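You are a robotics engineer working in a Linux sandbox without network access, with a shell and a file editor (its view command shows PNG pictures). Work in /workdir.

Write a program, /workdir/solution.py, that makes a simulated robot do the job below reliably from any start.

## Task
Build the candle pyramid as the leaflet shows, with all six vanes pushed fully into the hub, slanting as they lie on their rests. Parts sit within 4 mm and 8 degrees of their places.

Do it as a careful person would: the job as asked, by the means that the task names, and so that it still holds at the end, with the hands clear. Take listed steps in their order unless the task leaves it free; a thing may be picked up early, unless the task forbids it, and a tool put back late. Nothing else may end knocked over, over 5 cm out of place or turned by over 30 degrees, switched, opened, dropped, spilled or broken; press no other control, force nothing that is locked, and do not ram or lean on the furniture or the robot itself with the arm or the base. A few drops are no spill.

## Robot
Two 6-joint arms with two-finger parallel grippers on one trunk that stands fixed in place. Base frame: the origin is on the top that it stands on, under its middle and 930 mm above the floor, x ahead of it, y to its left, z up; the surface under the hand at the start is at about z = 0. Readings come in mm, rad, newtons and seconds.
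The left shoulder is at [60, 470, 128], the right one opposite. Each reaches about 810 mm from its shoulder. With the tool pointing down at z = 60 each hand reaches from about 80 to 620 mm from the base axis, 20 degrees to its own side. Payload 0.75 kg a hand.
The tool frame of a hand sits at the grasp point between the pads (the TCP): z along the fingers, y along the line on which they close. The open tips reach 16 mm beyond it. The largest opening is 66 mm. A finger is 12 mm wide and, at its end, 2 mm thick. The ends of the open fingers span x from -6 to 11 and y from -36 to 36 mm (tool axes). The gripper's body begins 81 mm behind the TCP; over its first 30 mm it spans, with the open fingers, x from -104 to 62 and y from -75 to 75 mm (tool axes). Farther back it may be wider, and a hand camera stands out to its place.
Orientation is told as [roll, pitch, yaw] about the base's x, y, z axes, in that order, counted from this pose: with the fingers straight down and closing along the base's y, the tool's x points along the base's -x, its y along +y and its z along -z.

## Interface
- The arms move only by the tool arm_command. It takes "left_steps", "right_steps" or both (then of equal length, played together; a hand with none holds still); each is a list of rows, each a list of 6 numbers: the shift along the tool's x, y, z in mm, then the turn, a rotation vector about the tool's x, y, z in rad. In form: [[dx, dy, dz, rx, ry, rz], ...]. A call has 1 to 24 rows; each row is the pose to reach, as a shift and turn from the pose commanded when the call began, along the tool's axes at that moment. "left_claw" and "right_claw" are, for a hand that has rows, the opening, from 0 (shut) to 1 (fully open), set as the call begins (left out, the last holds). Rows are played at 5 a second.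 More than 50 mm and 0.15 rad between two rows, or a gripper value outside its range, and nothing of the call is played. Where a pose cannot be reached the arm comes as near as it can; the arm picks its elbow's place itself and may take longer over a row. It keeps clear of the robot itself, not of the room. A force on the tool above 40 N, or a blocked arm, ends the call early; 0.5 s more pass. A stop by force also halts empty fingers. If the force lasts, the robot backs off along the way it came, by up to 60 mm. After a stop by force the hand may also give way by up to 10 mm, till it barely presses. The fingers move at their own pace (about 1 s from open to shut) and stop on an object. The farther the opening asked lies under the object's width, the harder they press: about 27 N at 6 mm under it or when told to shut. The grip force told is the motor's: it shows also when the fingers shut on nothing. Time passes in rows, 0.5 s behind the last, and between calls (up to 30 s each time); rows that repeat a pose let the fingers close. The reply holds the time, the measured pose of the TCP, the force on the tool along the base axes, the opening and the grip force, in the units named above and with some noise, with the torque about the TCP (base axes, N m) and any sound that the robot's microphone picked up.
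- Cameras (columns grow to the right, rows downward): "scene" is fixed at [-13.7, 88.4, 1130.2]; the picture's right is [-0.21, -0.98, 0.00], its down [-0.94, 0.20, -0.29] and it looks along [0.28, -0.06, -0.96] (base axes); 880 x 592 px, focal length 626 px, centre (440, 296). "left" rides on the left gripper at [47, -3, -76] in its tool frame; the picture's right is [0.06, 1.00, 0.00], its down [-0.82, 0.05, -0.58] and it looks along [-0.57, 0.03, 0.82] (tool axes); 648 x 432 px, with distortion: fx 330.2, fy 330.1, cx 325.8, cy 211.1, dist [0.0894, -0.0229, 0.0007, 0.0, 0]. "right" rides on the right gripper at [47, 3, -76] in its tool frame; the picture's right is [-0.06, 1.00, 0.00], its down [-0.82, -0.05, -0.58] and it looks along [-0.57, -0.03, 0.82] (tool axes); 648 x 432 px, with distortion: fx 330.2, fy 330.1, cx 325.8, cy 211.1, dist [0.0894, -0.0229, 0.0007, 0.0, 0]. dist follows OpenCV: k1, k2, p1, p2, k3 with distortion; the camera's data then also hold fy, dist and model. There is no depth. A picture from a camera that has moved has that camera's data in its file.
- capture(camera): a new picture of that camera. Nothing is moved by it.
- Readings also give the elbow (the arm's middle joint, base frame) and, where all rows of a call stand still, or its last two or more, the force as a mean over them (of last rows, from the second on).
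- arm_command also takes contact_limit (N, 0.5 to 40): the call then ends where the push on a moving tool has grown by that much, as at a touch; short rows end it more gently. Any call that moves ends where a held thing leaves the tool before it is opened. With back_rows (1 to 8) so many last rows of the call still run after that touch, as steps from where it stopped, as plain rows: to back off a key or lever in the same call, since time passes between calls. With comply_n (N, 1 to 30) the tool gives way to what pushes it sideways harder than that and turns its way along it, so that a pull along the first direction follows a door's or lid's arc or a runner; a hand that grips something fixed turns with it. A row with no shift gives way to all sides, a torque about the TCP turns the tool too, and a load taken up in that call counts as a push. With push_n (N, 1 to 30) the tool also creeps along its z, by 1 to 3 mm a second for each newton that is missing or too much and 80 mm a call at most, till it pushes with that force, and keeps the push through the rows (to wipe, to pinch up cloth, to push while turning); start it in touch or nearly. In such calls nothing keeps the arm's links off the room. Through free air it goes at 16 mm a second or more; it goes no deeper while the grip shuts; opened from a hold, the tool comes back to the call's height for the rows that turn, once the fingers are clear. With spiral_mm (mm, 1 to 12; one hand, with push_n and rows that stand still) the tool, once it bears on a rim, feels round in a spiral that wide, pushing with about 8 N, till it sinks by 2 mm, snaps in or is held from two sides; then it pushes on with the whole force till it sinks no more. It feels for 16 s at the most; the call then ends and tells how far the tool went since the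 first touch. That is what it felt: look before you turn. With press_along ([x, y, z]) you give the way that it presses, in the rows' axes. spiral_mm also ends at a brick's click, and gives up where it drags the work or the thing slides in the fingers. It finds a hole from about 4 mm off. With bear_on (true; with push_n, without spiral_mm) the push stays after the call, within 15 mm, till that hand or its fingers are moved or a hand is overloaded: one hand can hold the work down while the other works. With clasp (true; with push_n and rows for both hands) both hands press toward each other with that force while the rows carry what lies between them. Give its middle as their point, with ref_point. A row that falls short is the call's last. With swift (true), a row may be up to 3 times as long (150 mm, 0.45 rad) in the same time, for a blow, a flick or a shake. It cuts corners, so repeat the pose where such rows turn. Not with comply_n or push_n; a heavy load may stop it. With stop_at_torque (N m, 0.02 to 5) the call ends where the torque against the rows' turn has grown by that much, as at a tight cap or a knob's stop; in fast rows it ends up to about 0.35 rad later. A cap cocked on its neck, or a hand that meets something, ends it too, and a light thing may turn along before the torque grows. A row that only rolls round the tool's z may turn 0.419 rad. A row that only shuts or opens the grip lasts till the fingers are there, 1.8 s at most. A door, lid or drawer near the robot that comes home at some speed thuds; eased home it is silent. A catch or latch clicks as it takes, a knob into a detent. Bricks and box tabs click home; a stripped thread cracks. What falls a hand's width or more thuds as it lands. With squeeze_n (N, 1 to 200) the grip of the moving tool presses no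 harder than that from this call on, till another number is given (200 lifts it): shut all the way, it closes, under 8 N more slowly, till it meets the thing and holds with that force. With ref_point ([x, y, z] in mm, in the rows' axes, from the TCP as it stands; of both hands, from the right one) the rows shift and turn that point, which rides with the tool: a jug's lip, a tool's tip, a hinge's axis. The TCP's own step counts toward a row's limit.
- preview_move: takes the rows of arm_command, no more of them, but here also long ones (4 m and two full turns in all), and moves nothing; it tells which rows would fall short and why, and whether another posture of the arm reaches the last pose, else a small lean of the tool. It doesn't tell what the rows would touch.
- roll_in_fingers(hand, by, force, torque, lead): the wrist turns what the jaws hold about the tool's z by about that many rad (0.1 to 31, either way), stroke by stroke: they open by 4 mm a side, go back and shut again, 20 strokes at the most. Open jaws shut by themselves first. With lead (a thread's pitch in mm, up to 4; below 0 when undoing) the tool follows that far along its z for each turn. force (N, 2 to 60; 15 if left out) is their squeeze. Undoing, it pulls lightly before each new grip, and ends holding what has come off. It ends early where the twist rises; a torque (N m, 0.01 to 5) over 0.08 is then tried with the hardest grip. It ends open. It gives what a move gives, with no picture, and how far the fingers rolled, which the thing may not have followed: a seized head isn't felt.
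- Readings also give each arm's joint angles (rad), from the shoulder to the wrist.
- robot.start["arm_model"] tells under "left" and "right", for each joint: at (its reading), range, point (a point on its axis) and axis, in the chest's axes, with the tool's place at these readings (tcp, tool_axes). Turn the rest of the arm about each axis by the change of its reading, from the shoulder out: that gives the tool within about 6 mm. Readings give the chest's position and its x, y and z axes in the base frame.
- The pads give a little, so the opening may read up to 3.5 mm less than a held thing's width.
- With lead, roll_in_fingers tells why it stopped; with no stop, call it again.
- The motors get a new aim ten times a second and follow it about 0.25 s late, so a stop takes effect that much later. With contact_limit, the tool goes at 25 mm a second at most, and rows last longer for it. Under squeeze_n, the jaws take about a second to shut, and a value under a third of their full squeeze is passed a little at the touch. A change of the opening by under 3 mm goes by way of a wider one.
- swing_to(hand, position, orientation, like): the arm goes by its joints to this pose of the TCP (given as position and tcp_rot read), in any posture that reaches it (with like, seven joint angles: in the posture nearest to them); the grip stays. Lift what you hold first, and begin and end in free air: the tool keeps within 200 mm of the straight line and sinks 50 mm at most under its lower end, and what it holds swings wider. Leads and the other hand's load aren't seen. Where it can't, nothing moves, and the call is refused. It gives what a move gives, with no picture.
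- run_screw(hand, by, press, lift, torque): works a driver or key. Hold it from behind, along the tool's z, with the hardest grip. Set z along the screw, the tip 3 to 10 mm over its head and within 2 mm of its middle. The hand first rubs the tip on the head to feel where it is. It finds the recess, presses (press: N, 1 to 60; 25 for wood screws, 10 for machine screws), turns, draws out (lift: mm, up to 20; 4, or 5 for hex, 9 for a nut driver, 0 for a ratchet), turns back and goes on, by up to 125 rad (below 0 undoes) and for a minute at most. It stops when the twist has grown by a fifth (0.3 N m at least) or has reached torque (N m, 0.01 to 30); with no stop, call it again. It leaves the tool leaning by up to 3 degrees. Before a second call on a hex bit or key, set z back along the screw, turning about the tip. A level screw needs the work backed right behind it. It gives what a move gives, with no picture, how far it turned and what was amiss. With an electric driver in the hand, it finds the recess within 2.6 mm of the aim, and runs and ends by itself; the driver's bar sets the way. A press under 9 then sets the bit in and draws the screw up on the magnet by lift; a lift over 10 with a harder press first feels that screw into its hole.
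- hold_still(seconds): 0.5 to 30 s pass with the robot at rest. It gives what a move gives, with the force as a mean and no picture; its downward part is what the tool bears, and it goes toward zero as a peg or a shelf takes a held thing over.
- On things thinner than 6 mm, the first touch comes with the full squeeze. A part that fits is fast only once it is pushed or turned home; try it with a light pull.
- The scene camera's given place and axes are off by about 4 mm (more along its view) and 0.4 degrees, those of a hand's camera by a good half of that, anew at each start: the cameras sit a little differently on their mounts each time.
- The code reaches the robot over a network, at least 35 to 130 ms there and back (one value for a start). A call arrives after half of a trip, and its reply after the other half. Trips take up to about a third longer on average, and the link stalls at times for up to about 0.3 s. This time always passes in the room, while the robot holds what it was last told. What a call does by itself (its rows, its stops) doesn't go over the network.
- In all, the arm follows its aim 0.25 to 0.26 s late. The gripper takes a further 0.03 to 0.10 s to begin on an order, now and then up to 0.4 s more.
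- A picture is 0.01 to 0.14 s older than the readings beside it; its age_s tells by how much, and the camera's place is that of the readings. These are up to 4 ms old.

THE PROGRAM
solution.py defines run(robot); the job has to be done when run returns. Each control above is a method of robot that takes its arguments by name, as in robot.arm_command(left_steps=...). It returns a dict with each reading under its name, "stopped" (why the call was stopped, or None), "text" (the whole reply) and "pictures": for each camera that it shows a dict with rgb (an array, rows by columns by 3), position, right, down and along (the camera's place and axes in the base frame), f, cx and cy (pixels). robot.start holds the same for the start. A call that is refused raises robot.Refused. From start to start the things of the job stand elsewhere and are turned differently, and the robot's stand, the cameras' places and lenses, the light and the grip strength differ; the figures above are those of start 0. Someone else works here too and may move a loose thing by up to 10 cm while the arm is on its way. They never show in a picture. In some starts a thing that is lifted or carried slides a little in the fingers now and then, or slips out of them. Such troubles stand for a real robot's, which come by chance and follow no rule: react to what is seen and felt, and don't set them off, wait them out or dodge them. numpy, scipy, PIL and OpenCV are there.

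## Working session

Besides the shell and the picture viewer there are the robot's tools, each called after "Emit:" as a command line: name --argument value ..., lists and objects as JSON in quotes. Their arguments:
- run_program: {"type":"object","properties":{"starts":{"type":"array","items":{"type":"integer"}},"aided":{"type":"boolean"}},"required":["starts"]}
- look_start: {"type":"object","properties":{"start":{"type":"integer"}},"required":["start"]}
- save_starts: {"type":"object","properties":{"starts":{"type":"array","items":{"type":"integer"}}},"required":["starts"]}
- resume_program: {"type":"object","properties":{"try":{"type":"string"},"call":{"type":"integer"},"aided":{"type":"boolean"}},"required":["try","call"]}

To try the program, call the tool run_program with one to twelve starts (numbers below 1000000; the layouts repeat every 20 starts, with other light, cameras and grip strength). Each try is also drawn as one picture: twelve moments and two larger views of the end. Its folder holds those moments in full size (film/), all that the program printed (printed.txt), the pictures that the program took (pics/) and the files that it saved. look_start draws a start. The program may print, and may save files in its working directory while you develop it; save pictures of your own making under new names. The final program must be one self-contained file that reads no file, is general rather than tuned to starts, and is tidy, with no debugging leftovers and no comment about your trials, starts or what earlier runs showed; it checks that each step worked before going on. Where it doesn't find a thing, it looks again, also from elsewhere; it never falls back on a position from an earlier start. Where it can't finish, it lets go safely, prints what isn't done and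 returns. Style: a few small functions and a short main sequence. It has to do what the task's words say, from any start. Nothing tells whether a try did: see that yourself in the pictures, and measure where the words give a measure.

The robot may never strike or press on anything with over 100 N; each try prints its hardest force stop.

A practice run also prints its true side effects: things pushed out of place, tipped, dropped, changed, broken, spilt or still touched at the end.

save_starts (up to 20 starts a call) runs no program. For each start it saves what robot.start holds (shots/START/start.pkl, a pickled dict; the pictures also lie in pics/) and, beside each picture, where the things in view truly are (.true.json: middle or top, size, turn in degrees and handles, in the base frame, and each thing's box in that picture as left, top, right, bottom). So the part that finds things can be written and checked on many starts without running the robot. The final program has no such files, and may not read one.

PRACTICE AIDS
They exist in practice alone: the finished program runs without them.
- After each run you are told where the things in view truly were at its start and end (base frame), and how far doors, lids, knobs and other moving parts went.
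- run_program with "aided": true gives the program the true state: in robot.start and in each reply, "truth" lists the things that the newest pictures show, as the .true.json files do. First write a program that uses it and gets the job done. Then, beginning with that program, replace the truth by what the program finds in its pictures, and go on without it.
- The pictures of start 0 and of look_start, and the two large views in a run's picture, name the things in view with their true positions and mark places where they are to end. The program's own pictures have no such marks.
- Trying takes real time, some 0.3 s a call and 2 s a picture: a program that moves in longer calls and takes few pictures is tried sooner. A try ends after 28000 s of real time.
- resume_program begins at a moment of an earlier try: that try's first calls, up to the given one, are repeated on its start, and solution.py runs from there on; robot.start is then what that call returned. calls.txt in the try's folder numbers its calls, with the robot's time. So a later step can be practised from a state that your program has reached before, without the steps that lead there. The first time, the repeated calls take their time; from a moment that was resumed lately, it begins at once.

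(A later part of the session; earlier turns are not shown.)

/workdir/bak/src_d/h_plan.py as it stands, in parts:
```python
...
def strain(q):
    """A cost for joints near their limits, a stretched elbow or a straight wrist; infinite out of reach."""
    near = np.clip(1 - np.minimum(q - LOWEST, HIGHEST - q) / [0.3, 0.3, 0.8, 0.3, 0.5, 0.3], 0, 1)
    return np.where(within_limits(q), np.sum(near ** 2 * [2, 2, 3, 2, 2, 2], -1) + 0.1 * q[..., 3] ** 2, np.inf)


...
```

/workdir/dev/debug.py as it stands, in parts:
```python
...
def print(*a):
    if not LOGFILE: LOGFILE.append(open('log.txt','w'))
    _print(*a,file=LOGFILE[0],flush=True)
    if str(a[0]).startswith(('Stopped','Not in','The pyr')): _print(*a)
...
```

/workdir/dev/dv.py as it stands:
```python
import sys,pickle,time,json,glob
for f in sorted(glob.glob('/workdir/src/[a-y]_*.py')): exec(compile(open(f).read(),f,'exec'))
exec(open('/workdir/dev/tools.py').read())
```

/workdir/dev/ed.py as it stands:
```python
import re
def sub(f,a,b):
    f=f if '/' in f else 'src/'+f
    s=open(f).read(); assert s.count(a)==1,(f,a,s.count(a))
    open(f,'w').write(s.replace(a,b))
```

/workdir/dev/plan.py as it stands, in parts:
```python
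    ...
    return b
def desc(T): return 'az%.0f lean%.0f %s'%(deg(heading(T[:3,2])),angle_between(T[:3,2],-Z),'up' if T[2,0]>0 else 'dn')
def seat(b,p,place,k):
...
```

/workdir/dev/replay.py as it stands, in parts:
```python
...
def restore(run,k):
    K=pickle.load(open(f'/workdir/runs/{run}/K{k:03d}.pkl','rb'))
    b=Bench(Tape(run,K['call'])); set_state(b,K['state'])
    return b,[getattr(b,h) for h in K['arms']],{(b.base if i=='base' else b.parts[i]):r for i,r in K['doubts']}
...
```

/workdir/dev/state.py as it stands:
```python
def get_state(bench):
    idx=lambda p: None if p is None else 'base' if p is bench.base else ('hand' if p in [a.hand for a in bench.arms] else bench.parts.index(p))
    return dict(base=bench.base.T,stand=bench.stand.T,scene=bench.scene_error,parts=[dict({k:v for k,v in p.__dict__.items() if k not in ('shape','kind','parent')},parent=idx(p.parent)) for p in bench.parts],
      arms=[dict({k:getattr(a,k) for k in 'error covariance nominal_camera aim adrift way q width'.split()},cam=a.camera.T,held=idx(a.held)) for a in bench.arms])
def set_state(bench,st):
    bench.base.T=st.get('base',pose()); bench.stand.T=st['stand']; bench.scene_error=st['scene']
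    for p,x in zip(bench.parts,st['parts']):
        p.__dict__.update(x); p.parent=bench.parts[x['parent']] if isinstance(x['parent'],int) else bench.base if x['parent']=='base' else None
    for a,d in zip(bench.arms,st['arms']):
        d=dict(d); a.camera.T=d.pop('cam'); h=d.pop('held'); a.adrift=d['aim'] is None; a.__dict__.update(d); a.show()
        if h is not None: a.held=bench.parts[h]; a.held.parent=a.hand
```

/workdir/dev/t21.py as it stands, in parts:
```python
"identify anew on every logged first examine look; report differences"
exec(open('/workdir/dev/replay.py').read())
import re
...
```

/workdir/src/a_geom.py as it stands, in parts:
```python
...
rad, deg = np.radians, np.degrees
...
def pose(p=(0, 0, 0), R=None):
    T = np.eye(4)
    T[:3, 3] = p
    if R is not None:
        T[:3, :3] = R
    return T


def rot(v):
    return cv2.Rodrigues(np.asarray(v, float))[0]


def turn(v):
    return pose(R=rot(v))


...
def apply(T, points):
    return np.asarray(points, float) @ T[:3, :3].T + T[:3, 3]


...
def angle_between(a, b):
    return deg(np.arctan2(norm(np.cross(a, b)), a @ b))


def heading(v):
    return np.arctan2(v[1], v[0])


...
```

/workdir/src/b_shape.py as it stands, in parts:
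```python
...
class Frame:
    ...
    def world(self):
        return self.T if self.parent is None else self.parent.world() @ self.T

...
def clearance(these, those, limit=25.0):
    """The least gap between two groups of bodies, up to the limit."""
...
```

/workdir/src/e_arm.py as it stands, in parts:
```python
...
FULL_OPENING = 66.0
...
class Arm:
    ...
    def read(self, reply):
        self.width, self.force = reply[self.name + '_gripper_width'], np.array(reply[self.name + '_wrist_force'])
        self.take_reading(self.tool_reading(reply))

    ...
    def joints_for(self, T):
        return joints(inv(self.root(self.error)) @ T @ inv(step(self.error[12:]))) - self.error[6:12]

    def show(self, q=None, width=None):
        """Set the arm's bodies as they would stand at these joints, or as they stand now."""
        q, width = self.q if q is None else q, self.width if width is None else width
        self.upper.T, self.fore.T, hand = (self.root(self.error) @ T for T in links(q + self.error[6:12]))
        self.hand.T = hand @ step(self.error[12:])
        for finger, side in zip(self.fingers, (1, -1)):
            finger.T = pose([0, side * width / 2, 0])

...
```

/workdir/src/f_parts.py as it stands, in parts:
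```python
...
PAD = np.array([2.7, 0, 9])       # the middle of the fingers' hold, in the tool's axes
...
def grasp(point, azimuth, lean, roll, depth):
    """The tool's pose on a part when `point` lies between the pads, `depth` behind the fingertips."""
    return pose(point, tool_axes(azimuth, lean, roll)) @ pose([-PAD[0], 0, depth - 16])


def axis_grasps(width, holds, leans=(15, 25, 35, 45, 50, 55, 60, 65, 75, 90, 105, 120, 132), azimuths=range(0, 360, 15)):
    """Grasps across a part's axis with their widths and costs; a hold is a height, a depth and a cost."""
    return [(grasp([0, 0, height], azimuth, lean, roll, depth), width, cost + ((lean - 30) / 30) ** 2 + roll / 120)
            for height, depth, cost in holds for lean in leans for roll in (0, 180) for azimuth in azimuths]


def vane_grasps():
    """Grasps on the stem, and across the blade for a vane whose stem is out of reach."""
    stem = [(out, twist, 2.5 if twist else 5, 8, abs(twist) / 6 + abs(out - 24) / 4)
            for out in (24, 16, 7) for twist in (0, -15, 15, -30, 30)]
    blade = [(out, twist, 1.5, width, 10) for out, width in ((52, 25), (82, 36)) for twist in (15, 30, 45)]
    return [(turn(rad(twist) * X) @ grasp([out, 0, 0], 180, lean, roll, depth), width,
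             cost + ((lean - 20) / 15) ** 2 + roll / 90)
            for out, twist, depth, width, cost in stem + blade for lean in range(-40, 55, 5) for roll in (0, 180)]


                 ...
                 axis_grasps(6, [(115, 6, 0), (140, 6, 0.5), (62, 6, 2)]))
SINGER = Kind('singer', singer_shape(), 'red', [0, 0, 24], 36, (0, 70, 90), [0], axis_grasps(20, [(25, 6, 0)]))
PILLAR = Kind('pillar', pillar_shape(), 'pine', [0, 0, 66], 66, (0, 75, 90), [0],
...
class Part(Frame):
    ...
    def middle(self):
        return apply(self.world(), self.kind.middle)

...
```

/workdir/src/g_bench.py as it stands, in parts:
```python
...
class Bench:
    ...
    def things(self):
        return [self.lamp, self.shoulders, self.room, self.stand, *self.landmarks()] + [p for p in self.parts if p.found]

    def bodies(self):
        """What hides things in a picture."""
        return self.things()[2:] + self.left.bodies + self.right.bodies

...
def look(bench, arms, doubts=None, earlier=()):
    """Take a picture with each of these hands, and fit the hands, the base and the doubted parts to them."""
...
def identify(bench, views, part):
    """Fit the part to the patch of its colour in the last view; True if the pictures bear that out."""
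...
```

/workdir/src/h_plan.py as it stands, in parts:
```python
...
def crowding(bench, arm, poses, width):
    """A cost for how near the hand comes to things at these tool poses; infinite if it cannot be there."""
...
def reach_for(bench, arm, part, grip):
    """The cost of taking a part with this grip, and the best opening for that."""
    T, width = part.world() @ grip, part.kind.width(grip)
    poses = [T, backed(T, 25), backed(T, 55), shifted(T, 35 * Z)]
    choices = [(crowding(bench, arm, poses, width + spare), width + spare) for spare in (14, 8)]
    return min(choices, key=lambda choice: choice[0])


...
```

```bash
cd /workdir; for r in 120 122 125 135; do echo == $r; grep -n -B6 -m1 'no grasp for' runs/023_start$r/log.txt | cut -c1-170; done; cat dev/replay.py
```

```text
== 120
89- look44 c183 t306 r 0.6mm 0.13d marks 0.87/422 base 0.94 cpu0.2
90- identify singer True [  -7.4 -230.7   20.5] tilt83.5 yaw70.1 cpu0.3
91- judged singer False short -18.2 aside 267.7 turned 83.6
92- grasp singer left [  -7.4 -230.7   20.5] tilt83.5 yaw70.1 None cost inf cpu1.6
93- staging 17 cpu8.5
94- grasp singer left [  -7.4 -230.7   20.5] tilt83.5 yaw70.1 None cost inf cpu5.3
95:Setback: no grasp for the singer
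== 122
89- look45 c187 t323 r 1.5mm 0.11d marks 0.57/132 base 0.00 cpu0.1
90- identify singer True [ 217.1 -173.3    9.5] tilt87.8 yaw-60.6 cpu2.9
91- judged singer False short -29.2 aside 314.4 turned 87.8
92- grasp singer left [ 217.1 -173.3    9.5] tilt87.8 yaw-60.6 None cost inf cpu1.1
93- staging 16 cpu11.2
94- grasp singer left [ 217.1 -173.3    9.5] tilt87.8 yaw-60.6 None cost inf cpu2.4
95:Setback: no grasp for the singer
== 125
79- look42 c169 t259 r 0.2mm 0.12d marks 0.66/174 base 0.00 cpu0.2
80- identify singer True [  49.9 -265.1   23.7] tilt92.3 yaw97.8 cpu0.3
81- judged singer False short -16.0 aside 306.1 turned 92.7
82- grasp singer left [  49.9 -265.1   23.7] tilt92.3 yaw97.8 None cost inf cpu1.4
83- staging 17 cpu8.3
84- grasp singer left [  49.9 -265.1   23.7] tilt92.3 yaw97.8 None cost inf cpu4.7
85:Setback: no grasp for the singer
== 135
95- look50 c200 t327 r 0.7mm 0.13d marks 0.73/178 base 1.00 cpu0.1
96- identify singer True [ 222.1 -125.3   11.5] tilt92.0 yaw96.1 cpu2.4
97- judged singer False short -27.6 aside 218.8 turned 92.0
98- grasp singer left [ 222.1 -125.3   11.5] tilt92.0 yaw96.1 None cost inf cpu1.4
99- staging 17 cpu10.7
100- grasp singer left [ 222.1 -125.3   11.5] tilt92.0 yaw96.1 None cost inf cpu3.4
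101:Setback: no grasp for the singer
"Replay the saved looks of a run offline."
exec(open('/workdir/dev/dv.py').read())
exec(open('/workdir/dev/state.py').read())
def picfiles(run):
    "call number -> picture file (without ending)"
    calls=[int(l.split()[0]) for l in open(f'/workdir/runs/{run}/calls.txt') if 'capture' in l]
    fs=sorted((f[:-4] for f in glob.glob(f'/workdir/runs/{run}/pics/*.png') if not os.path.basename(f).startswith('000')),key=lambda f:int(os.path.basename(f).split('_')[0]))
    return dict(zip(calls[::-1],fs[::-1]))
def picture(run,call):
    f=picfiles(run)[call]; p=json.load(open(f+'.json')); p['rgb']=cv2.imread(f+'.png')[...,::-1]; return p
class Tape:
    def __init__(s,run,call): s.start=pickle.load(open('/workdir/shots/0/start.pkl','rb')); s.call=call; s.run=run
    def capture(s,camera):
        s.call+=1; assert picfiles(s.run)[s.call].endswith(camera); return dict(pictures={camera:picture(s.run,s.call)})
def restore(run,k):
    K=pickle.load(open(f'/workdir/runs/{run}/K{k:03d}.pkl','rb'))
    b=Bench(Tape(run,K['call'])); set_state(b,K['state'])
    return b,[getattr(b,h) for h in K['arms']],{(b.base if i=='base' else b.parts[i]):r for i,r in K['doubts']}
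def zoom(rgb,x,y,w,h,s,gamma=.75):
    im=(255*(np.asarray(rgb)[y:y+h,x:x+w]/255.)**gamma).astype('u1'); return cv2.resize(im,None,fx=s,fy=s,interpolation=cv2.INTER_CUBIC)
```

```bash
cd /workdir; export OMP_NUM_THREADS=1; python3 dev/t19.py "[('023_start120',44,3),('023_start122',45,2),('023_start125',42,4),('023_start135',50,2)]"; python3 - <<'E'
import cv2
for r,k in ((120,44),(122,45),(125,42),(135,50)):
    print(cv2.imread(f'/workdir/runs/023_start{r}/L{k:03d}.jpg').shape)
import numpy as np
ims=[cv2.imread(f'/workdir/runs/023_start{r}/L{k:03d}.jpg')[:432,:648] for r,k in ((120,44),(122,45),(125,42),(135,50))]
cv2.imwrite('/tmp/b.png',np.vstack([np.hstack(ims[:2]),np.hstack(ims[2:])]))
E
```

```text
023_start120 44 singer True [  -8. -207.   23.] tilt83 0.64/72 0.3s
023_start122 45 singer True [ 229. -194.   10.] tilt88 0.73/115 2.6s
023_start125 42 singer True [  52. -289.   23.] tilt92 0.74/58 0.3s
023_start135 50 singer True [ 223. -149.   11.] tilt92 0.70/84 2.1s
(432, 648, 3)
(432, 648, 3)
(432, 648, 3)
(432, 648, 3)
```

View /tmp/b.png

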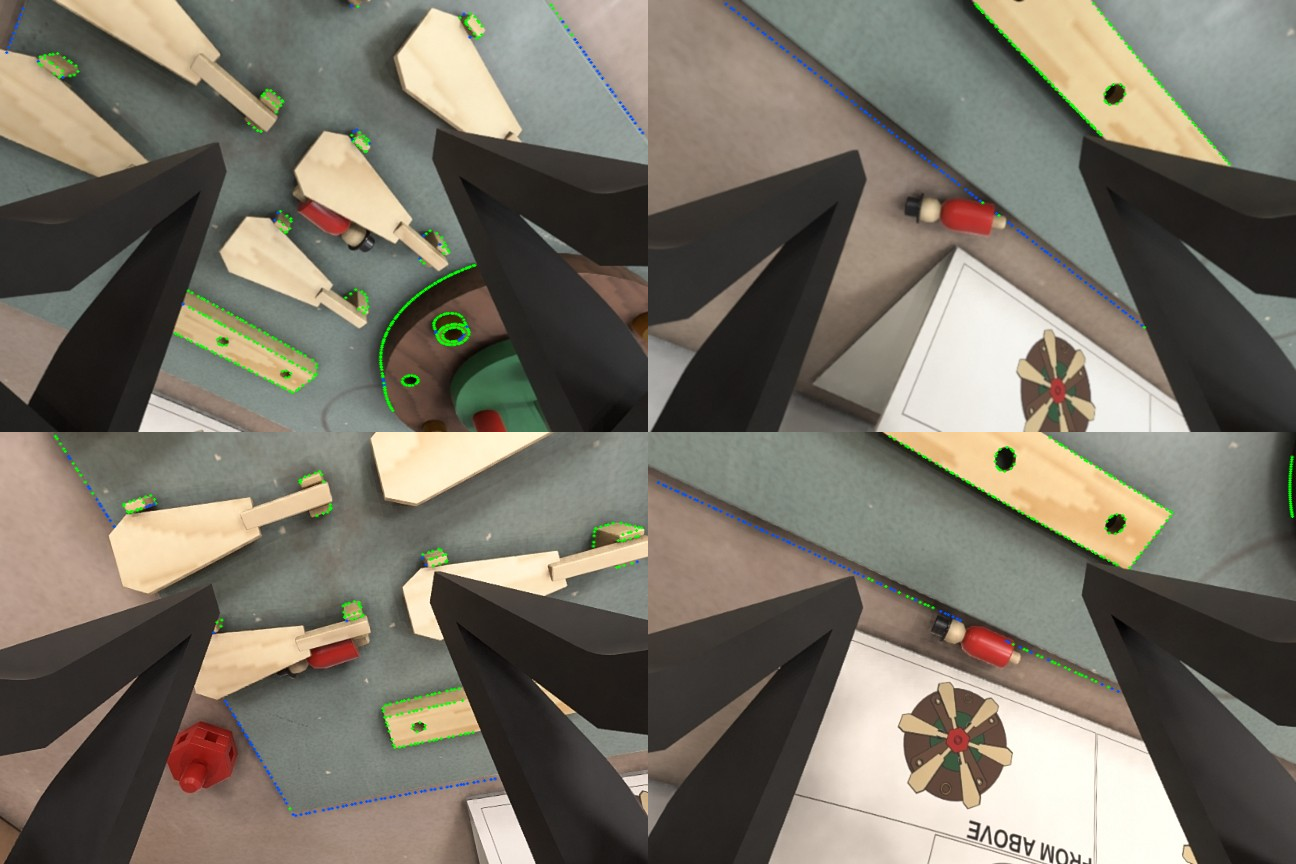

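```bash
cd /workdir; export OMP_NUM_THREADS=1; cp -r src bak/src_j; python3 - <<'E'
exec(open('dev/ed.py').read())
sub('f_parts.py','''def vane_grasps():''','''def singer_grasps():
    """Grasps on the body; one that lies hemmed in is taken by the hat, by the peg or from end to end."""
    ends = [(turn(rad(roll) * Z) @ pose(30 * Z, rot(side * np.pi / 2 * X)) @ grasp(0 * Z, 0, 0, 0, depth), 60, 9)
            for roll in range(0, 360, 15) for side in (1, -1) for depth in (4,)]
    steep = (45, 60, 75, 90, 105, 120, 135)
    return (axis_grasps(20, [(25, 6, 0)]) + axis_grasps(20, [(16, 3, 3), (28, 3, 3)], steep)
            + axis_grasps(12, [(58, 3, 6)], steep) + axis_grasps(8, [(3, 3, 8)], steep) + ends)


def vane_grasps():''')
sub('f_parts.py',"(0, 70, 90), [0], axis_grasps(20, [(25, 6, 0)]))","(0, 70, 90), [0], singer_grasps())")
sub('h_plan.py',"""    choices = [(crowding(bench, arm, poses, width + spare), width + spare) for spare in (14, 8)]
    return min(choices, key=lambda choice: choice[0])""","""    openings = np.minimum([width + 14, width + 8], FULL_OPENING)
    return min(((crowding(bench, arm, poses, opening), opening) for opening in openings), key=lambda choice: choice[0])""")
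E
cat > dev/t22.py <<'E'
exec(open('/workdir/dev/replay.py').read())
def desc(T): return 'az%.0f lean%.0f %s'%(deg(heading(T[:3,2])),angle_between(T[:3,2],-Z),'up' if T[2,0]>0 else 'dn')
for run,k,pi in eval(sys.argv[1]):
    b,arms,d=restore(run,k); part=b.parts[pi]
    v=look(b,arms[:1]).views[0]; identify(b,[v],part); print(run,k,part.middle().round())
    near=[p for p in b.parts if p is not part and p.found and p.parent is None and clearance([p],[part],25)<25]
    print(' near',[(b.parts.index(p),round(clearance([p],[part],25),1)) for p in near])
    for drop in [None]+near:
        if drop: drop.found=False
        res=collections.Counter(); best={}
        for arm in b.arms:
            Ts=part.world()@part.kind.grasps; s=arm.strain(arm.joints_for(Ts))
            for g,c,w,T,st in zip(part.kind.grasps,part.kind.grasp_costs,part.kind.widths,Ts,s):
                if st<9 and T[2,2]<-.35:
                    r=reach_for(b,arm,part,g)[0]
                    if r<99:
                        key=(w,round(apply(g,PAD)[2]/5)*5); res[key]+=1; best[key]=min(best.get(key,(99,'')),(round(c+st+r,1),desc(T)+' yt%.0f'%deg(np.arcsin(T[2,1]))))
        print('  without',drop and b.parts.index(drop),{k:(res[k],best[k]) for k in res})
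        if drop: drop.found=True
E
cat dev/dv.py | head -20; time python3 dev/t22.py "[('023_start120',44,3),('023_start122',45,2),('023_start125',42,4),('023_start135',50,2)]"
```

```text
import sys,pickle,time,json,glob
for f in sorted(glob.glob('/workdir/src/[a-y]_*.py')): exec(compile(open(f).read(),f,'exec'))
exec(open('/workdir/dev/tools.py').read())
023_start120 44 [  -8. -207.   23.]
 near [(10, np.float64(16.3)), (11, np.float64(4.0))]
  without None {(np.int64(60), 30): (5, (np.float64(9.8), 'az168 lean28 up yt7'))}
  without 10 {(np.int64(60), 30): (5, (np.float64(9.8), 'az168 lean28 up yt7'))}
  without 11 {(np.int64(20), 25): (16, (np.float64(2.4), 'az-83 lean19 up yt-2')), (np.int64(20), 30): (25, (np.float64(4.5), 'az-115 lean26 up yt13')), (np.int64(12), 60): (22, (np.float64(8.8), 'az-144 lean15 up yt13')), (np.int64(12), 55): (15, (np.float64(12.7), 'az120 lean25 dn yt13')), (np.int64(60), 30): (12, (np.float64(9.8), 'az153 lean14 dn yt-7'))}
023_start122 45 [ 229. -194.   10.]
 near []
  without None {}
023_start125 42 [  52. -289.   23.]
 near [(10, np.float64(24.9)), (13, np.float64(-2.0))]
  without None {(np.int64(20), 20): (1, (np.float64(7.5), 'az96 lean32 dn yt0')), (np.int64(20), 15): (7, (np.float64(7.0), 'az96 lean17 up yt-0'))}
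  without 10 {(np.int64(20), 20): (1, (np.float64(7.5), 'az96 lean32 dn yt0')), (np.int64(20), 15): (7, (np.float64(7.0), 'az96 lean17 up yt-0'))}
  without 13 {(np.int64(20), 25): (34, (np.float64(1.2), 'az96 lean32 up yt-0')), (np.int64(20), 20): (8, (np.float64(5.2), 'az96 lean32 up yt-0')), (np.int64(20), 15): (14, (np.float64(6.2), 'az136 lean23 up yt-15')), (np.int64(20), 30): (20, (np.float64(4.1), 'az96 lean32 up yt-0')), (np.int64(12), 60): (17, (np.float64(8.8), 'az96 lean17 up yt-0')), (np.int64(12), 55): (10, (np.float64(12.7), 'az-85 lean13 dn yt-0')), (np.int64(60), 30): (13, (np.float64(10.2), 'az14 lean15 dn yt2'))}
023_start135 50 [ 223. -149.   11.]
 near []
  without None {}
real	0m32.039s
user	0m31.466s
sys	0m0.564s
```

```bash
cd /workdir; export OMP_NUM_THREADS=1; cat > dev/t23.py <<'E'
exec(open('/workdir/dev/replay.py').read())
def desc(T): return 'az%.0f lean%.0f %s'%(deg(heading(T[:3,2])),angle_between(T[:3,2],-Z),'up' if T[2,0]>0 else 'dn')
for run,k,pi in eval(sys.argv[1]):
    b,arms,d=restore(run,k); part=b.parts[pi]
    v=look(b,arms[:1]).views[0]; identify(b,[v],part); print(run,k,part.middle().round(1),part.T[:3,2].round(2))
    arm=b.right
    for g,c,w in zip(part.kind.grasps,part.kind.grasp_costs,part.kind.widths):
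        T=part.world()@g
        if w==60 and T[2,2]<-.75:
            q=arm.joints_for(T); arm.show(q,66)
            obs=[x for x in b.things() if x not in (b.mat,b.room)]
            print(desc(T),'xdir %.0f'%deg(heading(T[:3,0])),'strain %.1f'%arm.strain(q),'fing %.1f mat %.1f room %.1f body %.1f'%(clearance(arm.fingers,obs,9),clearance(arm.fingers,[b.mat],9),clearance(arm.fingers,[b.room],9),clearance(arm.bodies[2:4],b.things(),25)))
E
python3 dev/t23.py "[('023_start122',45,2),('023_start135',50,2)]"; python3 - <<'E'
import json,glob
for s in range(20):
    f=glob.glob(f'/workdir/shots/{s}/pics/*scene*.true.json')+glob.glob(f'/workdir/shots/{s}/*scene*.true.json')
    t=json.load(open(f[0])); t=t if isinstance(t,list) else t.get('things',t)
    if s==0: print([x.get('name') for x in t]); 
    print(s,[{k:v for k,v in x.items() if k!='box' and k!='name'} for x in t if 'leaf' in str(x.get('name'))][:1], [x.get('middle') for x in t if x.get('name')=='base'])
E
```

```text
023_start122 45 [ 228.6 -194.3   10.4] [ 0.48 -0.88  0.04]
az-147 lean30 up xdir -152 strain inf fing 0.8 mat -6.0 room -3.7 body -41.0
az-143 lean15 up xdir -152 strain inf fing 9.0 mat -4.9 room -0.5 body -46.1
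az-61 lean2 dn xdir -151 strain 0.8 fing 3.0 mat -5.0 room -3.3 body -32.8
az21 lean15 dn xdir -151 strain 0.0 fing 2.9 mat -4.3 room 1.0 body 3.5
az25 lean30 dn xdir -150 strain 0.3 fing 2.9 mat -5.0 room 1.2 body 17.9
az-147 lean30 dn xdir 28 strain inf fing 3.3 mat -6.0 room -1.5 body 9.0
az-143 lean15 dn xdir 28 strain inf fing 6.9 mat -5.2 room 0.8 body -5.8
az-61 lean2 up xdir 29 strain inf fing 3.0 mat -4.0 room 0.4 body 0.1
az21 lean15 up xdir 29 strain inf fing 2.9 mat -4.2 room 0.3 body 23.2
az25 lean30 up xdir 30 strain 1.7 fing 2.9 mat -4.7 room 0.7 body 25.0
023_start135 50 [ 223.  -149.2   10.6] [ 0.04 -1.   -0.04]
az179 lean30 up xdir -177 strain inf fing 2.7 mat -5.8 room 0.2 body -70.2
az175 lean15 up xdir -177 strain 2.2 fing 2.9 mat 0.6 room 4.2 body -65.4
az96 lean2 up xdir -178 strain 0.0 fing 3.0 mat 0.8 room 5.2 body -29.8
az10 lean15 dn xdir -178 strain 0.0 fing 2.9 mat 0.3 room 3.9 body 9.7
az6 lean30 dn xdir -179 strain 0.2 fing 2.9 mat -0.4 room 3.0 body 18.4
az179 lean30 dn xdir 3 strain inf fing 3.1 mat -5.8 room -0.1 body -20.5
az175 lean15 dn xdir 3 strain 1.7 fing 2.9 mat 1.4 room 3.9 body -19.5
az96 lean2 dn xdir 2 strain 0.0 fing 3.0 mat 0.9 room 5.2 body 4.2
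az10 lean15 up xdir 2 strain 0.0 fing 2.9 mat 0.4 room 4.2 body 25.0
az6 lean30 up xdir 1 strain 0.2 fing 2.9 mat -0.8 room 3.5 body 23.0
['green turntable', 'carol singer', 'carol singer', 'carol singer', 'turned pillar', 'turned pillar', 'turned pillar', 'turned pillar', 'roof cross', 'vane hub', 'pyramid vane', 'pyramid vane', 'pyramid vane', 'pyramid vane', 'pyramid vane', 'pyramid vane']
0 [] []
1 [] []
2 [] []
3 [] []
4 [] []
5 [] []
6 [] []
7 [] []
8 [] []
9 [] []
10 [] []
11 [] []
12 [] []
13 [] []
14 [] []
15 [] []
16 [] []
17 [] []
18 [] []
19 [] []
```

```bash
cd /workdir; W=330 dev/ev.sh 023_start123 | grep -v '^sin' | head -16; grep -nE '^(grasp|identify|gripped|Setback|staging|swing DROP|!)' runs/023_start123/log.txt | grep -A28 'DROP pillar' | cut -c1-150
```

```text
#### 023_start123
 <swing PLAN {'turntable': 0, 'pillar': 2, 'vane': 5>
tur0 c35 t52: laz148/lean35/dn g4.9 <swing DROP turntable [-99.  75. 112.]> <the turntable left the fingers>
tur0 c50 t93: laz150/lean20/dn g5.1 > 11.8 > 6.3 0.4 T0.1
pil5 c199 t305: laz-150/lean35/dn g18.1 > 5.9 0.3 T0.3
pil6 c226 t350: laz-105/lean35/dn g18.3 > 6.0 0.5 T0.4
pil7 c253 t389: laz75/lean35/dn g18.1 <swing DROP pillar [-76. -53. 189.]> !264 ['heard: thud'] <the pillar left the fingers>
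pil7 c267 t422: raz131/lean29/up <staging 16 cpu115.5> raz9/lean29/up g18.3 raz-41/lean36/up <the pillar is not as it was seen>
pil7 c296 t510: raz-180/lean41/up <the pillar is not as it was seen>
pil7 c301 t526: raz-31/lean12/up <the pillar is not as it was seen>
pil7 c306 t542: idF idF <the pillar is not where it was seen>
pil8 c310 t547: laz60/lean35/dn g18.5 > 7.0 0.1 T0.1
pil7 c337 t586: <the pillar was not found>
pil7 c367 t641: raz-170/lean38/up <the pillar is not as it was seen>
pil7 c376 t660: raz177/lean27/up <the pillar is not as it was seen>
pil7 c380 t673: raz-177/lean45/dn <the pillar is not as it was seen>
132:swing DROP pillar [-76. -53. 189.]
134:Setback: the pillar left the fingers
150:Setback: the pillar is not as it was seen
157:Setback: the pillar is not as it was seen
164:Setback: the pillar is not as it was seen
170:Setback: the pillar is not where it was seen
198:Setback: the pillar was not found
206:Setback: the pillar is not as it was seen
213:Setback: the pillar is not as it was seen
220:Setback: the pillar is not as it was seen
227:Setback: the pillar is not as it was seen
236:Setback: the pillar left the fingers
247:Setback: the fingers shut to 0.0 mm on the pillar
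255:Setback: no grasp for the pillar
263:Setback: no grasp for the pillar
271:Setback: no grasp for the pillar
277:Setback: the pillar is not where it was seen
291:Setback: the pillar was not found
305:Setback: the pillar was not found
319:Setback: the pillar was not found
333:Setback: the pillar was not found
347:Setback: the pillar was not found
361:Setback: the pillar was not found
375:Setback: the pillar was not found
389:Setback: the pillar was not found
403:Setback: the pillar was not found
```

```bash
cd /workdir; sed -n 135,272p runs/023_start123/log.txt | grep -E 'look|identify|grasp|gripped|Setback|staging|lay|!' | cut -c1-165 | head -75
```

```text
 look63 c271 t429 r 1.3mm 0.08d marks 0.88/699 base 0.93 cpu0.2
 look64 c274 t437 r 1.1mm 0.13d marks 0.95/712 base 0.96 cpu0.2
 identify pillar True [  30.8 -137.    22. ] tilt89.7 yaw159.7 cpu0.6
 grasp pillar right [-92.7 -90.6  22.7] tilt90.3 yaw159.7 az131 lean29 up cost 5.5 cpu19.5
 staging 16 cpu115.5
 grasp pillar right [  30.8 -137.    22. ] tilt89.7 yaw159.7 az9 lean29 up cost 17.3 cpu15.0
 look65 c276 t469 r 1.5mm 0.22d marks 0.92/987 base 0.96 | pillar 0.96/315 d0.3,0.5 [  30.7 -137.    22.2] tilt90.2 yaw-21.2 cpu0.4
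  gripped 18.3
 look66 c284 t486 r 1.2mm 0.06d marks 0.00/0 base 0.00 | pillar 0.14/6 d1.1,0.6 [  45.3 -512.4   41.6] tilt89.6 yaw32.0 cpu0.2
 look67 c293 t498 r 0.9mm 0.33d marks 0.51/37 base 0.00 cpu0.1
 identify pillar True [ 173.4 -486.8   11.4] tilt79.4 yaw179.6 cpu1.1
 grasp pillar right [ 173.4 -486.8   11.4] tilt79.4 yaw179.6 az-41 lean36 up cost 2.3 cpu1.9
 look68 c296 t510 r 1.1mm 0.18d marks 0.52/38 base 0.00 | pillar 0.31/109 d3.6,2.3 [ 172.1 -485.2   14.4] tilt81.4 yaw178.8 cpu0.3
Setback: the pillar is not as it was seen
 look69 c299 t518 r 0.8mm 0.20d marks 0.25/34 base 0.00 cpu0.1
 identify pillar True [ -53.1 -488.3    8.1] tilt76.0 yaw-0.0 cpu0.9
 grasp pillar right [ -53.1 -488.3    8.1] tilt76.0 yaw-0.0 az-180 lean41 up cost 0.9 cpu4.1
 look70 c301 t526 r 3.3mm 0.18d marks 0.38/78 base 0.00 | pillar 0.53/89 d1.3,0.8 [ -52.8 -487.7    9.2] tilt76.7 yaw0.0 cpu0.3
Setback: the pillar is not as it was seen
 look71 c303 t530 r 1.3mm 0.14d marks 0.57/84 base 0.00 cpu0.1
 identify pillar True [  75.7 -509.9    4.1] tilt62.1 yaw159.0 cpu0.5
 grasp pillar right [  75.7 -509.9    4.1] tilt62.1 yaw159.0 az-31 lean12 up cost 1.7 cpu4.1
 look72 c306 t542 r 2.3mm 0.36d marks 0.67/235 base 0.00 | pillar 0.56/53 d3.5,4.3 [  74.9 -511.1    0.9] tilt58.5 yaw158.4 cpu0.3
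Setback: the pillar is not as it was seen
 look73 c308 t545 r 0.9mm 0.11d marks 0.92/210 base 0.00 cpu0.2
 identify pillar False [  75.  -512.1    3.8] tilt58.5 yaw158.4 cpu0.5
 look74 c310 t547 r 1.2mm 0.10d marks 0.90/203 base 0.00 cpu0.2
 identify pillar False [  75.  -512.1    3.8] tilt58.5 yaw158.4 cpu0.8
Setback: the pillar is not where it was seen
 grasp pillar left [ 90. 345.  15.] tilt0.0 yaw0.0 az60 lean35 dn cost 0.9 cpu4.0
 look75 c312 t555 l 1.0mm 0.16d marks 0.74/46 base 0.00 | pillar 0.65/152 d0.9,0.2 [ 90.3 345.9  15.1] tilt0.2 yaw-0.0 cpu0.2
  gripped 18.5
 look76 c321 t569 l 0.6mm 0.25d r 2.5mm 0.16d marks 0.93/965 base 0.94 | pillar 0.58/234 d1.5,0.4 [-65.1 -60.7  62.3] tilt0.5 yaw-60.3 cpu0.7
 look77 c325 t576 l 0.8mm 0.20d r 1.0mm 0.13d marks 0.92/891 base 0.95 | pillar 0.59/249 d0.4,0.1 [-60.1 -60.1  33.2] tilt0.1 yaw-60.0 cpu0.7
 look80 c337 t586 l 0.3mm 0.07d r 0.7mm 0.03d marks 0.92/901 base 0.95 | pillar 0.79/376 d0.3,0.1 [-60.4 -60.2  21.1] tilt0.1 yaw-60.2 cpu0.6
 look81 c341 t600 r 1.1mm 0.11d marks 0.87/209 base 0.00 cpu0.2
 look82 c343 t604 r 1.1mm 0.08d marks 0.70/133 base 0.00 cpu0.2
 look83 c347 t609 l 0.8mm 0.17d marks 0.84/582 base 0.90 cpu0.2
 look84 c349 t612 l 0.5mm 0.23d marks 0.78/313 base 0.91 cpu0.2
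 look85 c351 t615 l 0.5mm 0.15d marks 0.89/584 base 0.96 cpu0.2
 look86 c353 t618 l 0.9mm 0.08d marks 0.90/528 base 0.94 cpu0.2
 look87 c355 t621 l 0.7mm 0.16d marks 0.81/354 base 0.92 cpu0.2
 look88 c358 t627 r 0.9mm 0.10d marks 0.79/512 base 0.95 cpu0.2
 look89 c360 t629 r 0.2mm 0.03d marks 0.83/400 base 0.97 cpu0.2
 look90 c362 t631 r 0.5mm 0.20d marks 0.96/643 base 0.95 cpu0.2
 look91 c364 t635 r 1.8mm 0.15d marks 0.89/517 base 0.95 cpu0.2
 look92 c366 t638 r 0.7mm 0.16d marks 0.79/401 base 0.95 cpu0.2
Setback: the pillar was not found
 look93 c371 t646 r 1.2mm 0.13d marks 0.83/198 base 0.00 cpu0.2
 look94 c374 t652 r 0.6mm 0.04d marks 0.61/57 base 0.00 cpu0.1
 identify pillar True [  69.7 -505.7   15.5] tilt84.0 yaw161.7 cpu0.6
 grasp pillar right [ -59.4 -482.1   29.2] tilt96.0 yaw161.7 az-170 lean38 up cost 2.5 cpu5.1
 look95 c376 t660 r 0.6mm 0.19d marks 0.61/57 base 0.00 | pillar 0.56/55 d0.7,0.4 [ -59.3 -481.9   29.9] tilt96.3 yaw162.1 cpu0.2
Setback: the pillar is not as it was seen
 look96 c378 t664 r 0.6mm 0.09d marks 0.56/110 base 0.00 cpu0.1
 identify pillar True [ -57.8 -490.     6.1] tilt72.1 yaw-0.2 cpu0.5
 grasp pillar right [ -57.8 -490.     6.1] tilt72.1 yaw-0.2 az177 lean27 up cost 1.8 cpu4.9
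 look97 c380 t673 r 1.5mm 0.12d marks 0.58/156 base 0.00 | pillar 0.52/51 d3.3,1.7 [ -55.5 -490.     8.4] tilt73.8 yaw0.0 cpu0.3
Setback: the pillar is not as it was seen
 look98 c382 t676 r 1.5mm 0.21d marks 0.25/38 base 0.00 cpu0.1
 identify pillar True [  70.1 -507.    16. ] tilt81.6 yaw157.2 cpu0.7
 grasp pillar right [ -57.3 -478.3   35.2] tilt98.4 yaw157.2 az-177 lean45 dn cost 4.0 cpu4.9
 look99 c385 t689 r 2.0mm 0.18d marks 0.43/94 base 0.00 | pillar 0.42/114 d5.7,2.4 [ -56.3 -475.6   40.1] tilt100.5 yaw159.0 cpu0.4
Setback: the pillar is not as it was seen
 look100 c387 t693 r 1.8mm 0.20d marks 0.91/186 base 0.00 cpu0.1
 identify pillar True [  74.8 -512.6    5.6] tilt69.7 yaw179.7 cpu0.4
 grasp pillar right [  74.8 -512.6    5.6] tilt69.7 yaw179.7 az-67 lean29 up cost 3.6 cpu4.8
 look101 c389 t702 r 1.2mm 0.16d marks 0.91/186 base 0.00 | pillar 0.18/39 d1.2,1.6 [  73.9 -513.3    5.9] tilt71.0 yaw179.9 cpu0.3
Setback: the pillar is not as it was seen
 look102 c392 t711 r 0.4mm 0.18d marks 0.70/38 base 0.00 cpu0.1
 identify pillar True [  70.4 -505.    15.2] tilt81.0 yaw157.5 cpu0.7
 grasp pillar right [  70.4 -505.    15.2] tilt81.0 yaw157.5 az-68 lean31 up cost 4.6 cpu6.5
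 look103 c395 t726 r 1.0mm 0.38d marks 0.70/60 base 0.00 | pillar 0.47/137 d0.9,3.6 [  71.1 -505.4   14.9] tilt84.3 yaw151.6 cpu0.3
  gripped 17.0
  ! call 401 arm_command stopped in row 6 (right hand): the held thing left the tool; the commanded pose is now the measured one ['stopped in row 6 (right hand): the
```

```bash
cd /workdir; python3 - <<'E'
import cv2,numpy as np
ims=[cv2.resize(cv2.imread(f'/workdir/runs/023_start123/L{k:03d}.jpg')[:432,:648],None,fx=.8,fy=.8,interpolation=cv2.INTER_AREA) for k in (66,67,68,69,70,71)]
cv2.imwrite('/tmp/b.png',np.vstack([np.hstack(ims[:3]),np.hstack(ims[3:])]))
E
```

```text
(no output)
```

View /tmp/b.png

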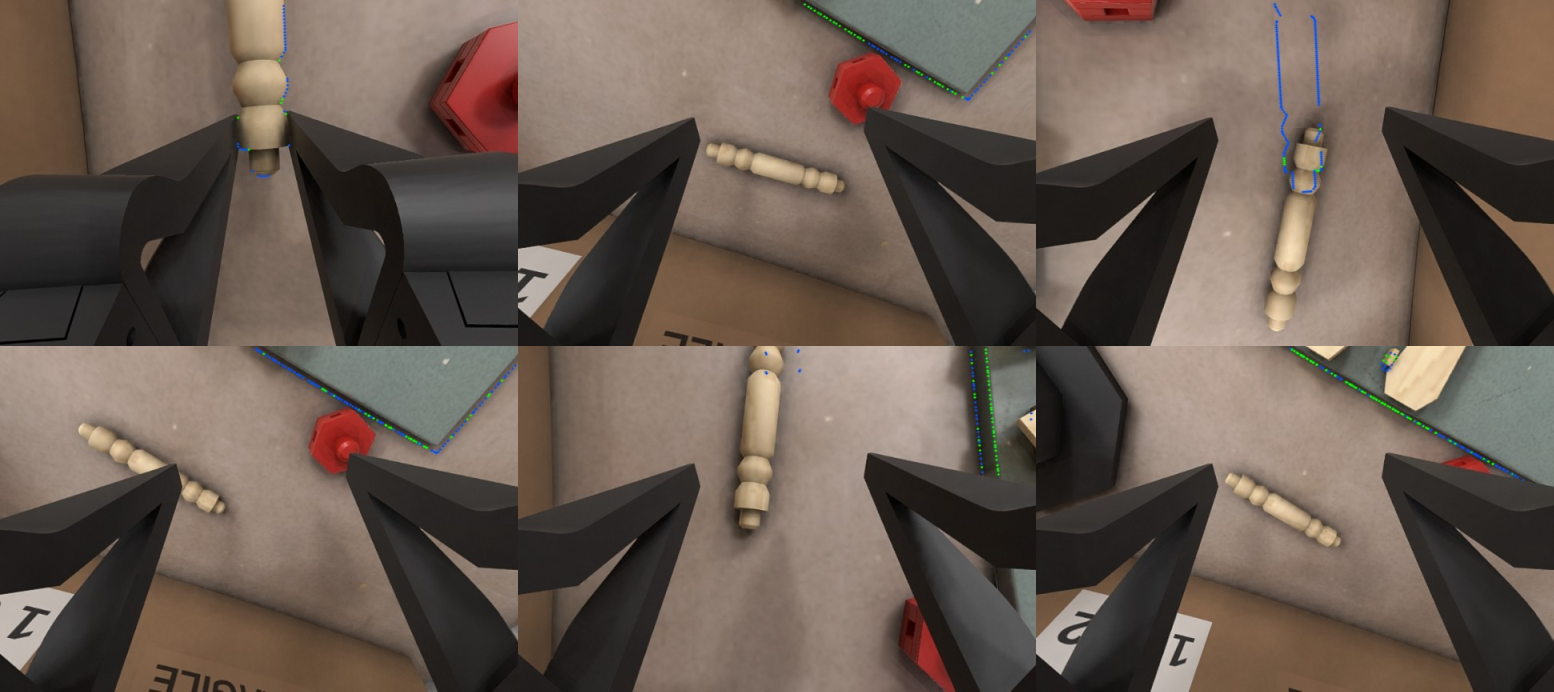

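```bash
cd /workdir; export OMP_NUM_THREADS=1; sed -n 1,175p src/d_fit.py; grep -n "MATERIAL" -A14 src/b_shape.py | head -40
```

```text
# ---------------------------------------------------------------- fitting shapes to pictures

def camera_pose(picture):
    u, _, vt = np.linalg.svd(np.column_stack([picture['right'], picture['down'], picture['along']]))
    return pose(picture['position'], u @ vt)


class View(Frame):
    """A picture, the pose of its camera and the bodies that may show in it."""

    def __init__(self, picture, T, parent=None, bodies=()):
        super().__init__(T, None, parent)
        self.bodies = list(bodies)
        self.rgb = np.asarray(picture['rgb'], 'f4')
        self.tint = tint(self.rgb)
        self.size = np.array(self.rgb.shape[1::-1])
        self.f = np.array([picture['f'], picture.get('fy', picture['f'])])
        self.centre = np.array([picture['cx'], picture['cy']]) - 0.5
        self.dist = np.array(picture.get('dist', np.zeros(5)), float)

    def project(self, points):
        p = apply(inv(self.world()), points)
        xy = p[..., :2] / np.maximum(p[..., 2:], 1e-3)
        k1, k2, p1, p2, k3 = self.dist
        x, y = xy[..., 0], xy[..., 1]
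        r2 = np.minimum(x * x + y * y, 2.0)
        skew = np.stack([2 * p1 * x * y + p2 * (r2 + 2 * x * x), p1 * (r2 + 2 * y * y) + 2 * p2 * x * y], -1)
        bent = xy * (1 + r2 * (k1 + r2 * (k2 + r2 * k3)))[..., None] + np.clip(skew, -0.01, 0.01)
        return bent * self.f + self.centre

    def rays(self, pixels):
        flat = ((np.reshape(pixels, (-1, 1, 2)) - self.centre) / self.f).astype(float)
        xy = cv2.undistortPoints(flat, np.eye(3), self.dist)[:, 0]
        return unit(np.c_[xy, np.ones(len(xy))]) @ self.world()[:3, :3].T

    def eye(self):
        return self.world()[:3, 3]

    def on_level(self, pixels, z):
        rays = self.rays(pixels)
        return self.eye() + rays * ((z - self.eye()[2]) / np.minimum(rays[:, 2:], -1e-3))

    def inside(self, pixels, margin=3):
        return np.all((pixels > margin) & (pixels < self.size - 1 - margin), -1)

    def freeze(self, moving):
        """Keep the camera and the moving bodies where they stand now."""
        self.T, self.parent = self.world(), None
        self.bodies = [Frame(b.world(), b.shape) if b in moving else b for b in self.bodies]

    def expect(self, pixels, bodies=None):
        return cast(self.bodies if bodies is None else bodies, self.eye(), self.rays(pixels))

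    def materials(self):
        """The likeliest material of each pixel, with the light's colour taken from the mat and the table."""
        grid = np.mgrid[8:self.size[0]:16, 8:self.size[1]:16].reshape(2, -1).T
        material = self.expect(grid)[1]
        ground = np.isin(material, [MATERIAL['mat'], MATERIAL['table']])
        light = np.median(np.vstack([self.rgb[grid[:, 1], grid[:, 0]][ground] / RGB[material[ground]], [1, 1, 1]]), 0)
        entries = [(MATERIAL[name], RGB[MATERIAL[name]] * dim + glare) for name, dims, glares in PALETTE
                   for dim in np.geomspace(*dims, 7) for glare in glares]
        palette = tint(np.minimum(np.array([rgb for _, rgb in entries]) * light, 255))
        seen = tint(cv2.GaussianBlur(self.rgb, (0, 0), 0.7))
        nearest = (seen @ (2 * palette.T) - np.sum(palette ** 2, 1)).argmax(2)
        return np.array([m for m, _ in entries])[nearest]


PALETTE = [('table', (0.4, 1.3), [0]), ('mat', (0.52, 1.35), [0]), ('walnut', (0.45, 1.25), [0]),
           ('pine', (0.45, 1.2), [0]), ('brass', (0.4, 1.1), [0]), ('red', (0.35, 1.25), [0, 25]),
           ('black', (0.3, 1.4), [0]), ('green', (0.5, 1.1), [0, 35, 70]), ('paper', (0.7, 1.1), [0])]


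def tint(rgb):
    """Colours in a space where brightness counts for less than hue."""
    log = np.log(rgb + 20).astype('f4')
    return log - 0.65 * log.mean(-1, keepdims=True)


def lookup(image, pixels):
    return cv2.remap(image, pixels[..., 0].astype('f4'), pixels[..., 1].astype('f4'), cv2.INTER_LINEAR,
                     borderMode=cv2.BORDER_REPLICATE)


def shade(material, normal):
    return RGB[material] * (0.68 + 0.32 * np.maximum(normal[:, 2:], -0.1))


class Edges:
    """The edge points that a view should show, with the change of colour across each."""

    def __init__(self, view, subjects, wanted=None, spacing=5.0):
        self.view, eye = view, view.eye()
        self.subjects = [b for b in view.bodies if b in subjects]
        rows = []
        for number, body in enumerate(self.subjects):
            e = body.shape.outline(apply(inv(body.world()), eye))
            T = body.world()
            p = apply(T, e[:, :3])
            a, b = view.project(p), view.project(p + 0.1 * e[:, 3:] @ T[:3, :3].T)
            gap = np.linalg.norm(b - a, axis=1) * 10 * EDGE_STEP
            share = gap / (spacing * 0.4 if wanted and body in wanted else spacing)
            keep = view.inside(a) & (np.arange(len(e)) * 0.618034 % 1 < share)
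            rows.append(np.c_[np.full(len(e), number), e[:, :3], p, a, unit(b - a)[:, ::-1] * [1, -1]][keep])
        rows = np.vstack(rows + [np.zeros((0, 11))])
        if len(rows):
            distance = np.linalg.norm(rows[:, 4:7] - eye, axis=1)
            rows = rows[cast(view.bodies, eye, unit(rows[:, 4:7] - eye))[0] > distance - 0.4]
        change = np.zeros((len(rows), 3))
        if len(rows):
            pixels = rows[:, 7:9] + np.array([-2.4, -0.7, 0.7, 2.4])[:, None, None] * rows[:, 9:11]
            _, material, normal, _ = cast(view.bodies, eye, view.rays(pixels))
            colour, material = tint(shade(material, normal)).reshape(4, -1, 3), material.reshape(4, -1)
            change = colour[2] - colour[1]
            size = np.linalg.norm(change, axis=1)
            clutter = np.linalg.norm(colour[1] - colour[0], axis=1) + np.linalg.norm(colour[3] - colour[2], axis=1)
            keep = (size > np.where(material[1] == material[2], 0.19, 0.13)) & (clutter < np.maximum(0.9 * size, 0.2))
            rows, change = rows[keep], change[keep]
        self.owner, self.local, self.normal = rows[:, 0].astype(int), rows[:, 1:4], rows[:, 9:11]
        self.change = unit(change)

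    def of(self, body):
        return self.owner == (self.subjects.index(body) if body in self.subjects else -1)

    def points(self):
        T = np.array([b.world() for b in self.subjects] + [np.eye(4)])[self.owner]
        return np.einsum('nij,nj->ni', T[:, :3, :3], self.local) + T[:, :3, 3]

    def motion(self, frames):
        """The points' pixels, and how these move with each frame's six freedoms."""
        p = self.points()
        pixels = self.view.project(p)
        slope = np.stack([self.view.project(p + 0.01 * d) - pixels for d in np.eye(3)], -1) * 100
        J = np.zeros((len(p), 2, 6 * len(frames)))
        for k, frame in enumerate(frames):
            rides = np.array([frame in b.chain() for b in self.subjects] + [False])[self.owner]
            sign = rides.astype(float) - (frame in self.view.chain())
            if sign.any():
                T = frame.world()
                along = slope @ T[:3, :3] * sign[:, None, None]
                J[:, :, 6 * k:6 * k + 6] = np.concatenate([along, np.cross(apply(inv(T), p)[:, None], along)], 2)
        return pixels, J

    def search(self, reach):
        """Find each point's edge along its normal, to a part of a pixel."""
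        pixels = self.view.project(self.points())
        self.found, self.weight = pixels, np.zeros(len(pixels))
        if not len(pixels):
            return
        s = np.arange(-2 * reach - 4, 2 * reach + 5) / 2
        line = pixels[:, None] + s[:, None] * self.normal[:, None]
        aside = self.normal[:, None, ::-1] * [1, -1]
        rgb = sum(lookup(self.view.rgb, line + k * aside) for k in (-0.8, 0, 0.8)) / 3
        jump = tint(rgb[:, 6:]) - tint(rgb[:, :-6])
        strength = np.einsum('nsk,nk->ns', jump, self.change)
        strength *= np.clip((abs(strength) / (np.linalg.norm(jump, axis=2) + 1e-6) - 0.2) / 0.5, 0, 1)
        s = s[3:-3]
        slope = np.linalg.norm(rgb[:, 5:-1] - rgb[:, 1:-5], axis=2)
        peak = (slope[:, 1:-1] >= slope[:, :-2]) & (slope[:, 1:-1] > slope[:, 2:])
        merit = peak * np.sqrt(np.maximum(strength[:, 1:-1], 0)) * (1 - 0.5 * (s[1:-1] / reach) ** 2)
        k, n = merit.argmax(1) + 1, np.arange(len(pixels))
        a, b, c = slope[n, k - 1], slope[n, k], slope[n, k + 1]
        shift = s[k] + 0.25 * np.clip((a - c) / np.minimum(a - 2 * b + c, -1e-6), -1, 1)
        self.found = pixels + shift[:, None] * self.normal
        self.weight = np.clip((strength[n, k] - 0.035) / 0.09, 0, 1) * (merit.max(1) > 0)

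    def misses(self):
        return np.sum((self.found - self.view.project(self.points())) * self.normal, 1)


def spread(shift, tilt, pivot=(0, 0, 0)):
    """The root of a pose's covariance, from mm and from degrees about a pivot."""
    root = np.diag(np.r_[np.broadcast_to(shift, 3), rad(np.broadcast_to(tilt, 3))] + 1e-6)
9:MATERIAL = {name: i for i, name in enumerate(COLOURS)}
10-RGB = np.array(list(COLOURS.values()), float)
11-EDGE_STEP = 1.003
12-MAX_FACES = 12
13-
14-
15-class Shape:
16-    """Cone sections and convex blocks, with points along their edges."""
17-
18-    def __init__(self):
19-        self.cones = np.zeros((0, 11))      # foot, axis, height, two radii, material, outlined
20-        self.planes = np.zeros((0, MAX_FACES, 4))
21-        self.balls = np.zeros((0, 5))       # ball round each block, material
22-        self.edges = np.zeros((0, 6))       # point, direction
23-        self.corners = np.zeros((0, 3))
--
41:                row = [*apply(T, [0, 0, z0]), *T[:3, 2], z1 - z0, r0, r1, MATERIAL[material], edges]
42-                self.cones = np.vstack([self.cones, row])
43-        for r, z in profile if edges else ():
44-            self.circle(T, r, z)
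45-        return self
46-
47-    def hole(self, x, y, z, r, material='hole'):
48-        self.lathe(material, [(r, z - 0.02), (r, z + 0.02)], pose([x, y, 0]), edges=False)
49-        self.circle(pose([x, y, 0]), r, z + 0.02)
50-
51-    def block(self, material, corners):
52-        corners = np.array(corners, float)
53-        faces = ConvexHull(corners).equations
54-        faces = faces[np.unique(faces.round(4) + 0.0, axis=0, return_index=True)[1]]
55-        middle = (corners.min(0) + corners.max(0)) / 2
--
58:        self.balls = np.vstack([self.balls, [*middle, radius, MATERIAL[material]]])
59-        self.corners = np.vstack([self.corners, corners])
60-        return self
61-
62-    def prism(self, material, outline, z0, z1, T=np.eye(4), edges=True):
63-        low, high = (apply(T, [(x, y, z) for x, y in outline]) for z in (z0, z1))
64-        for i in range(len(outline)) if edges else ():
65-            self.line(high[i - 1], high[i])
```

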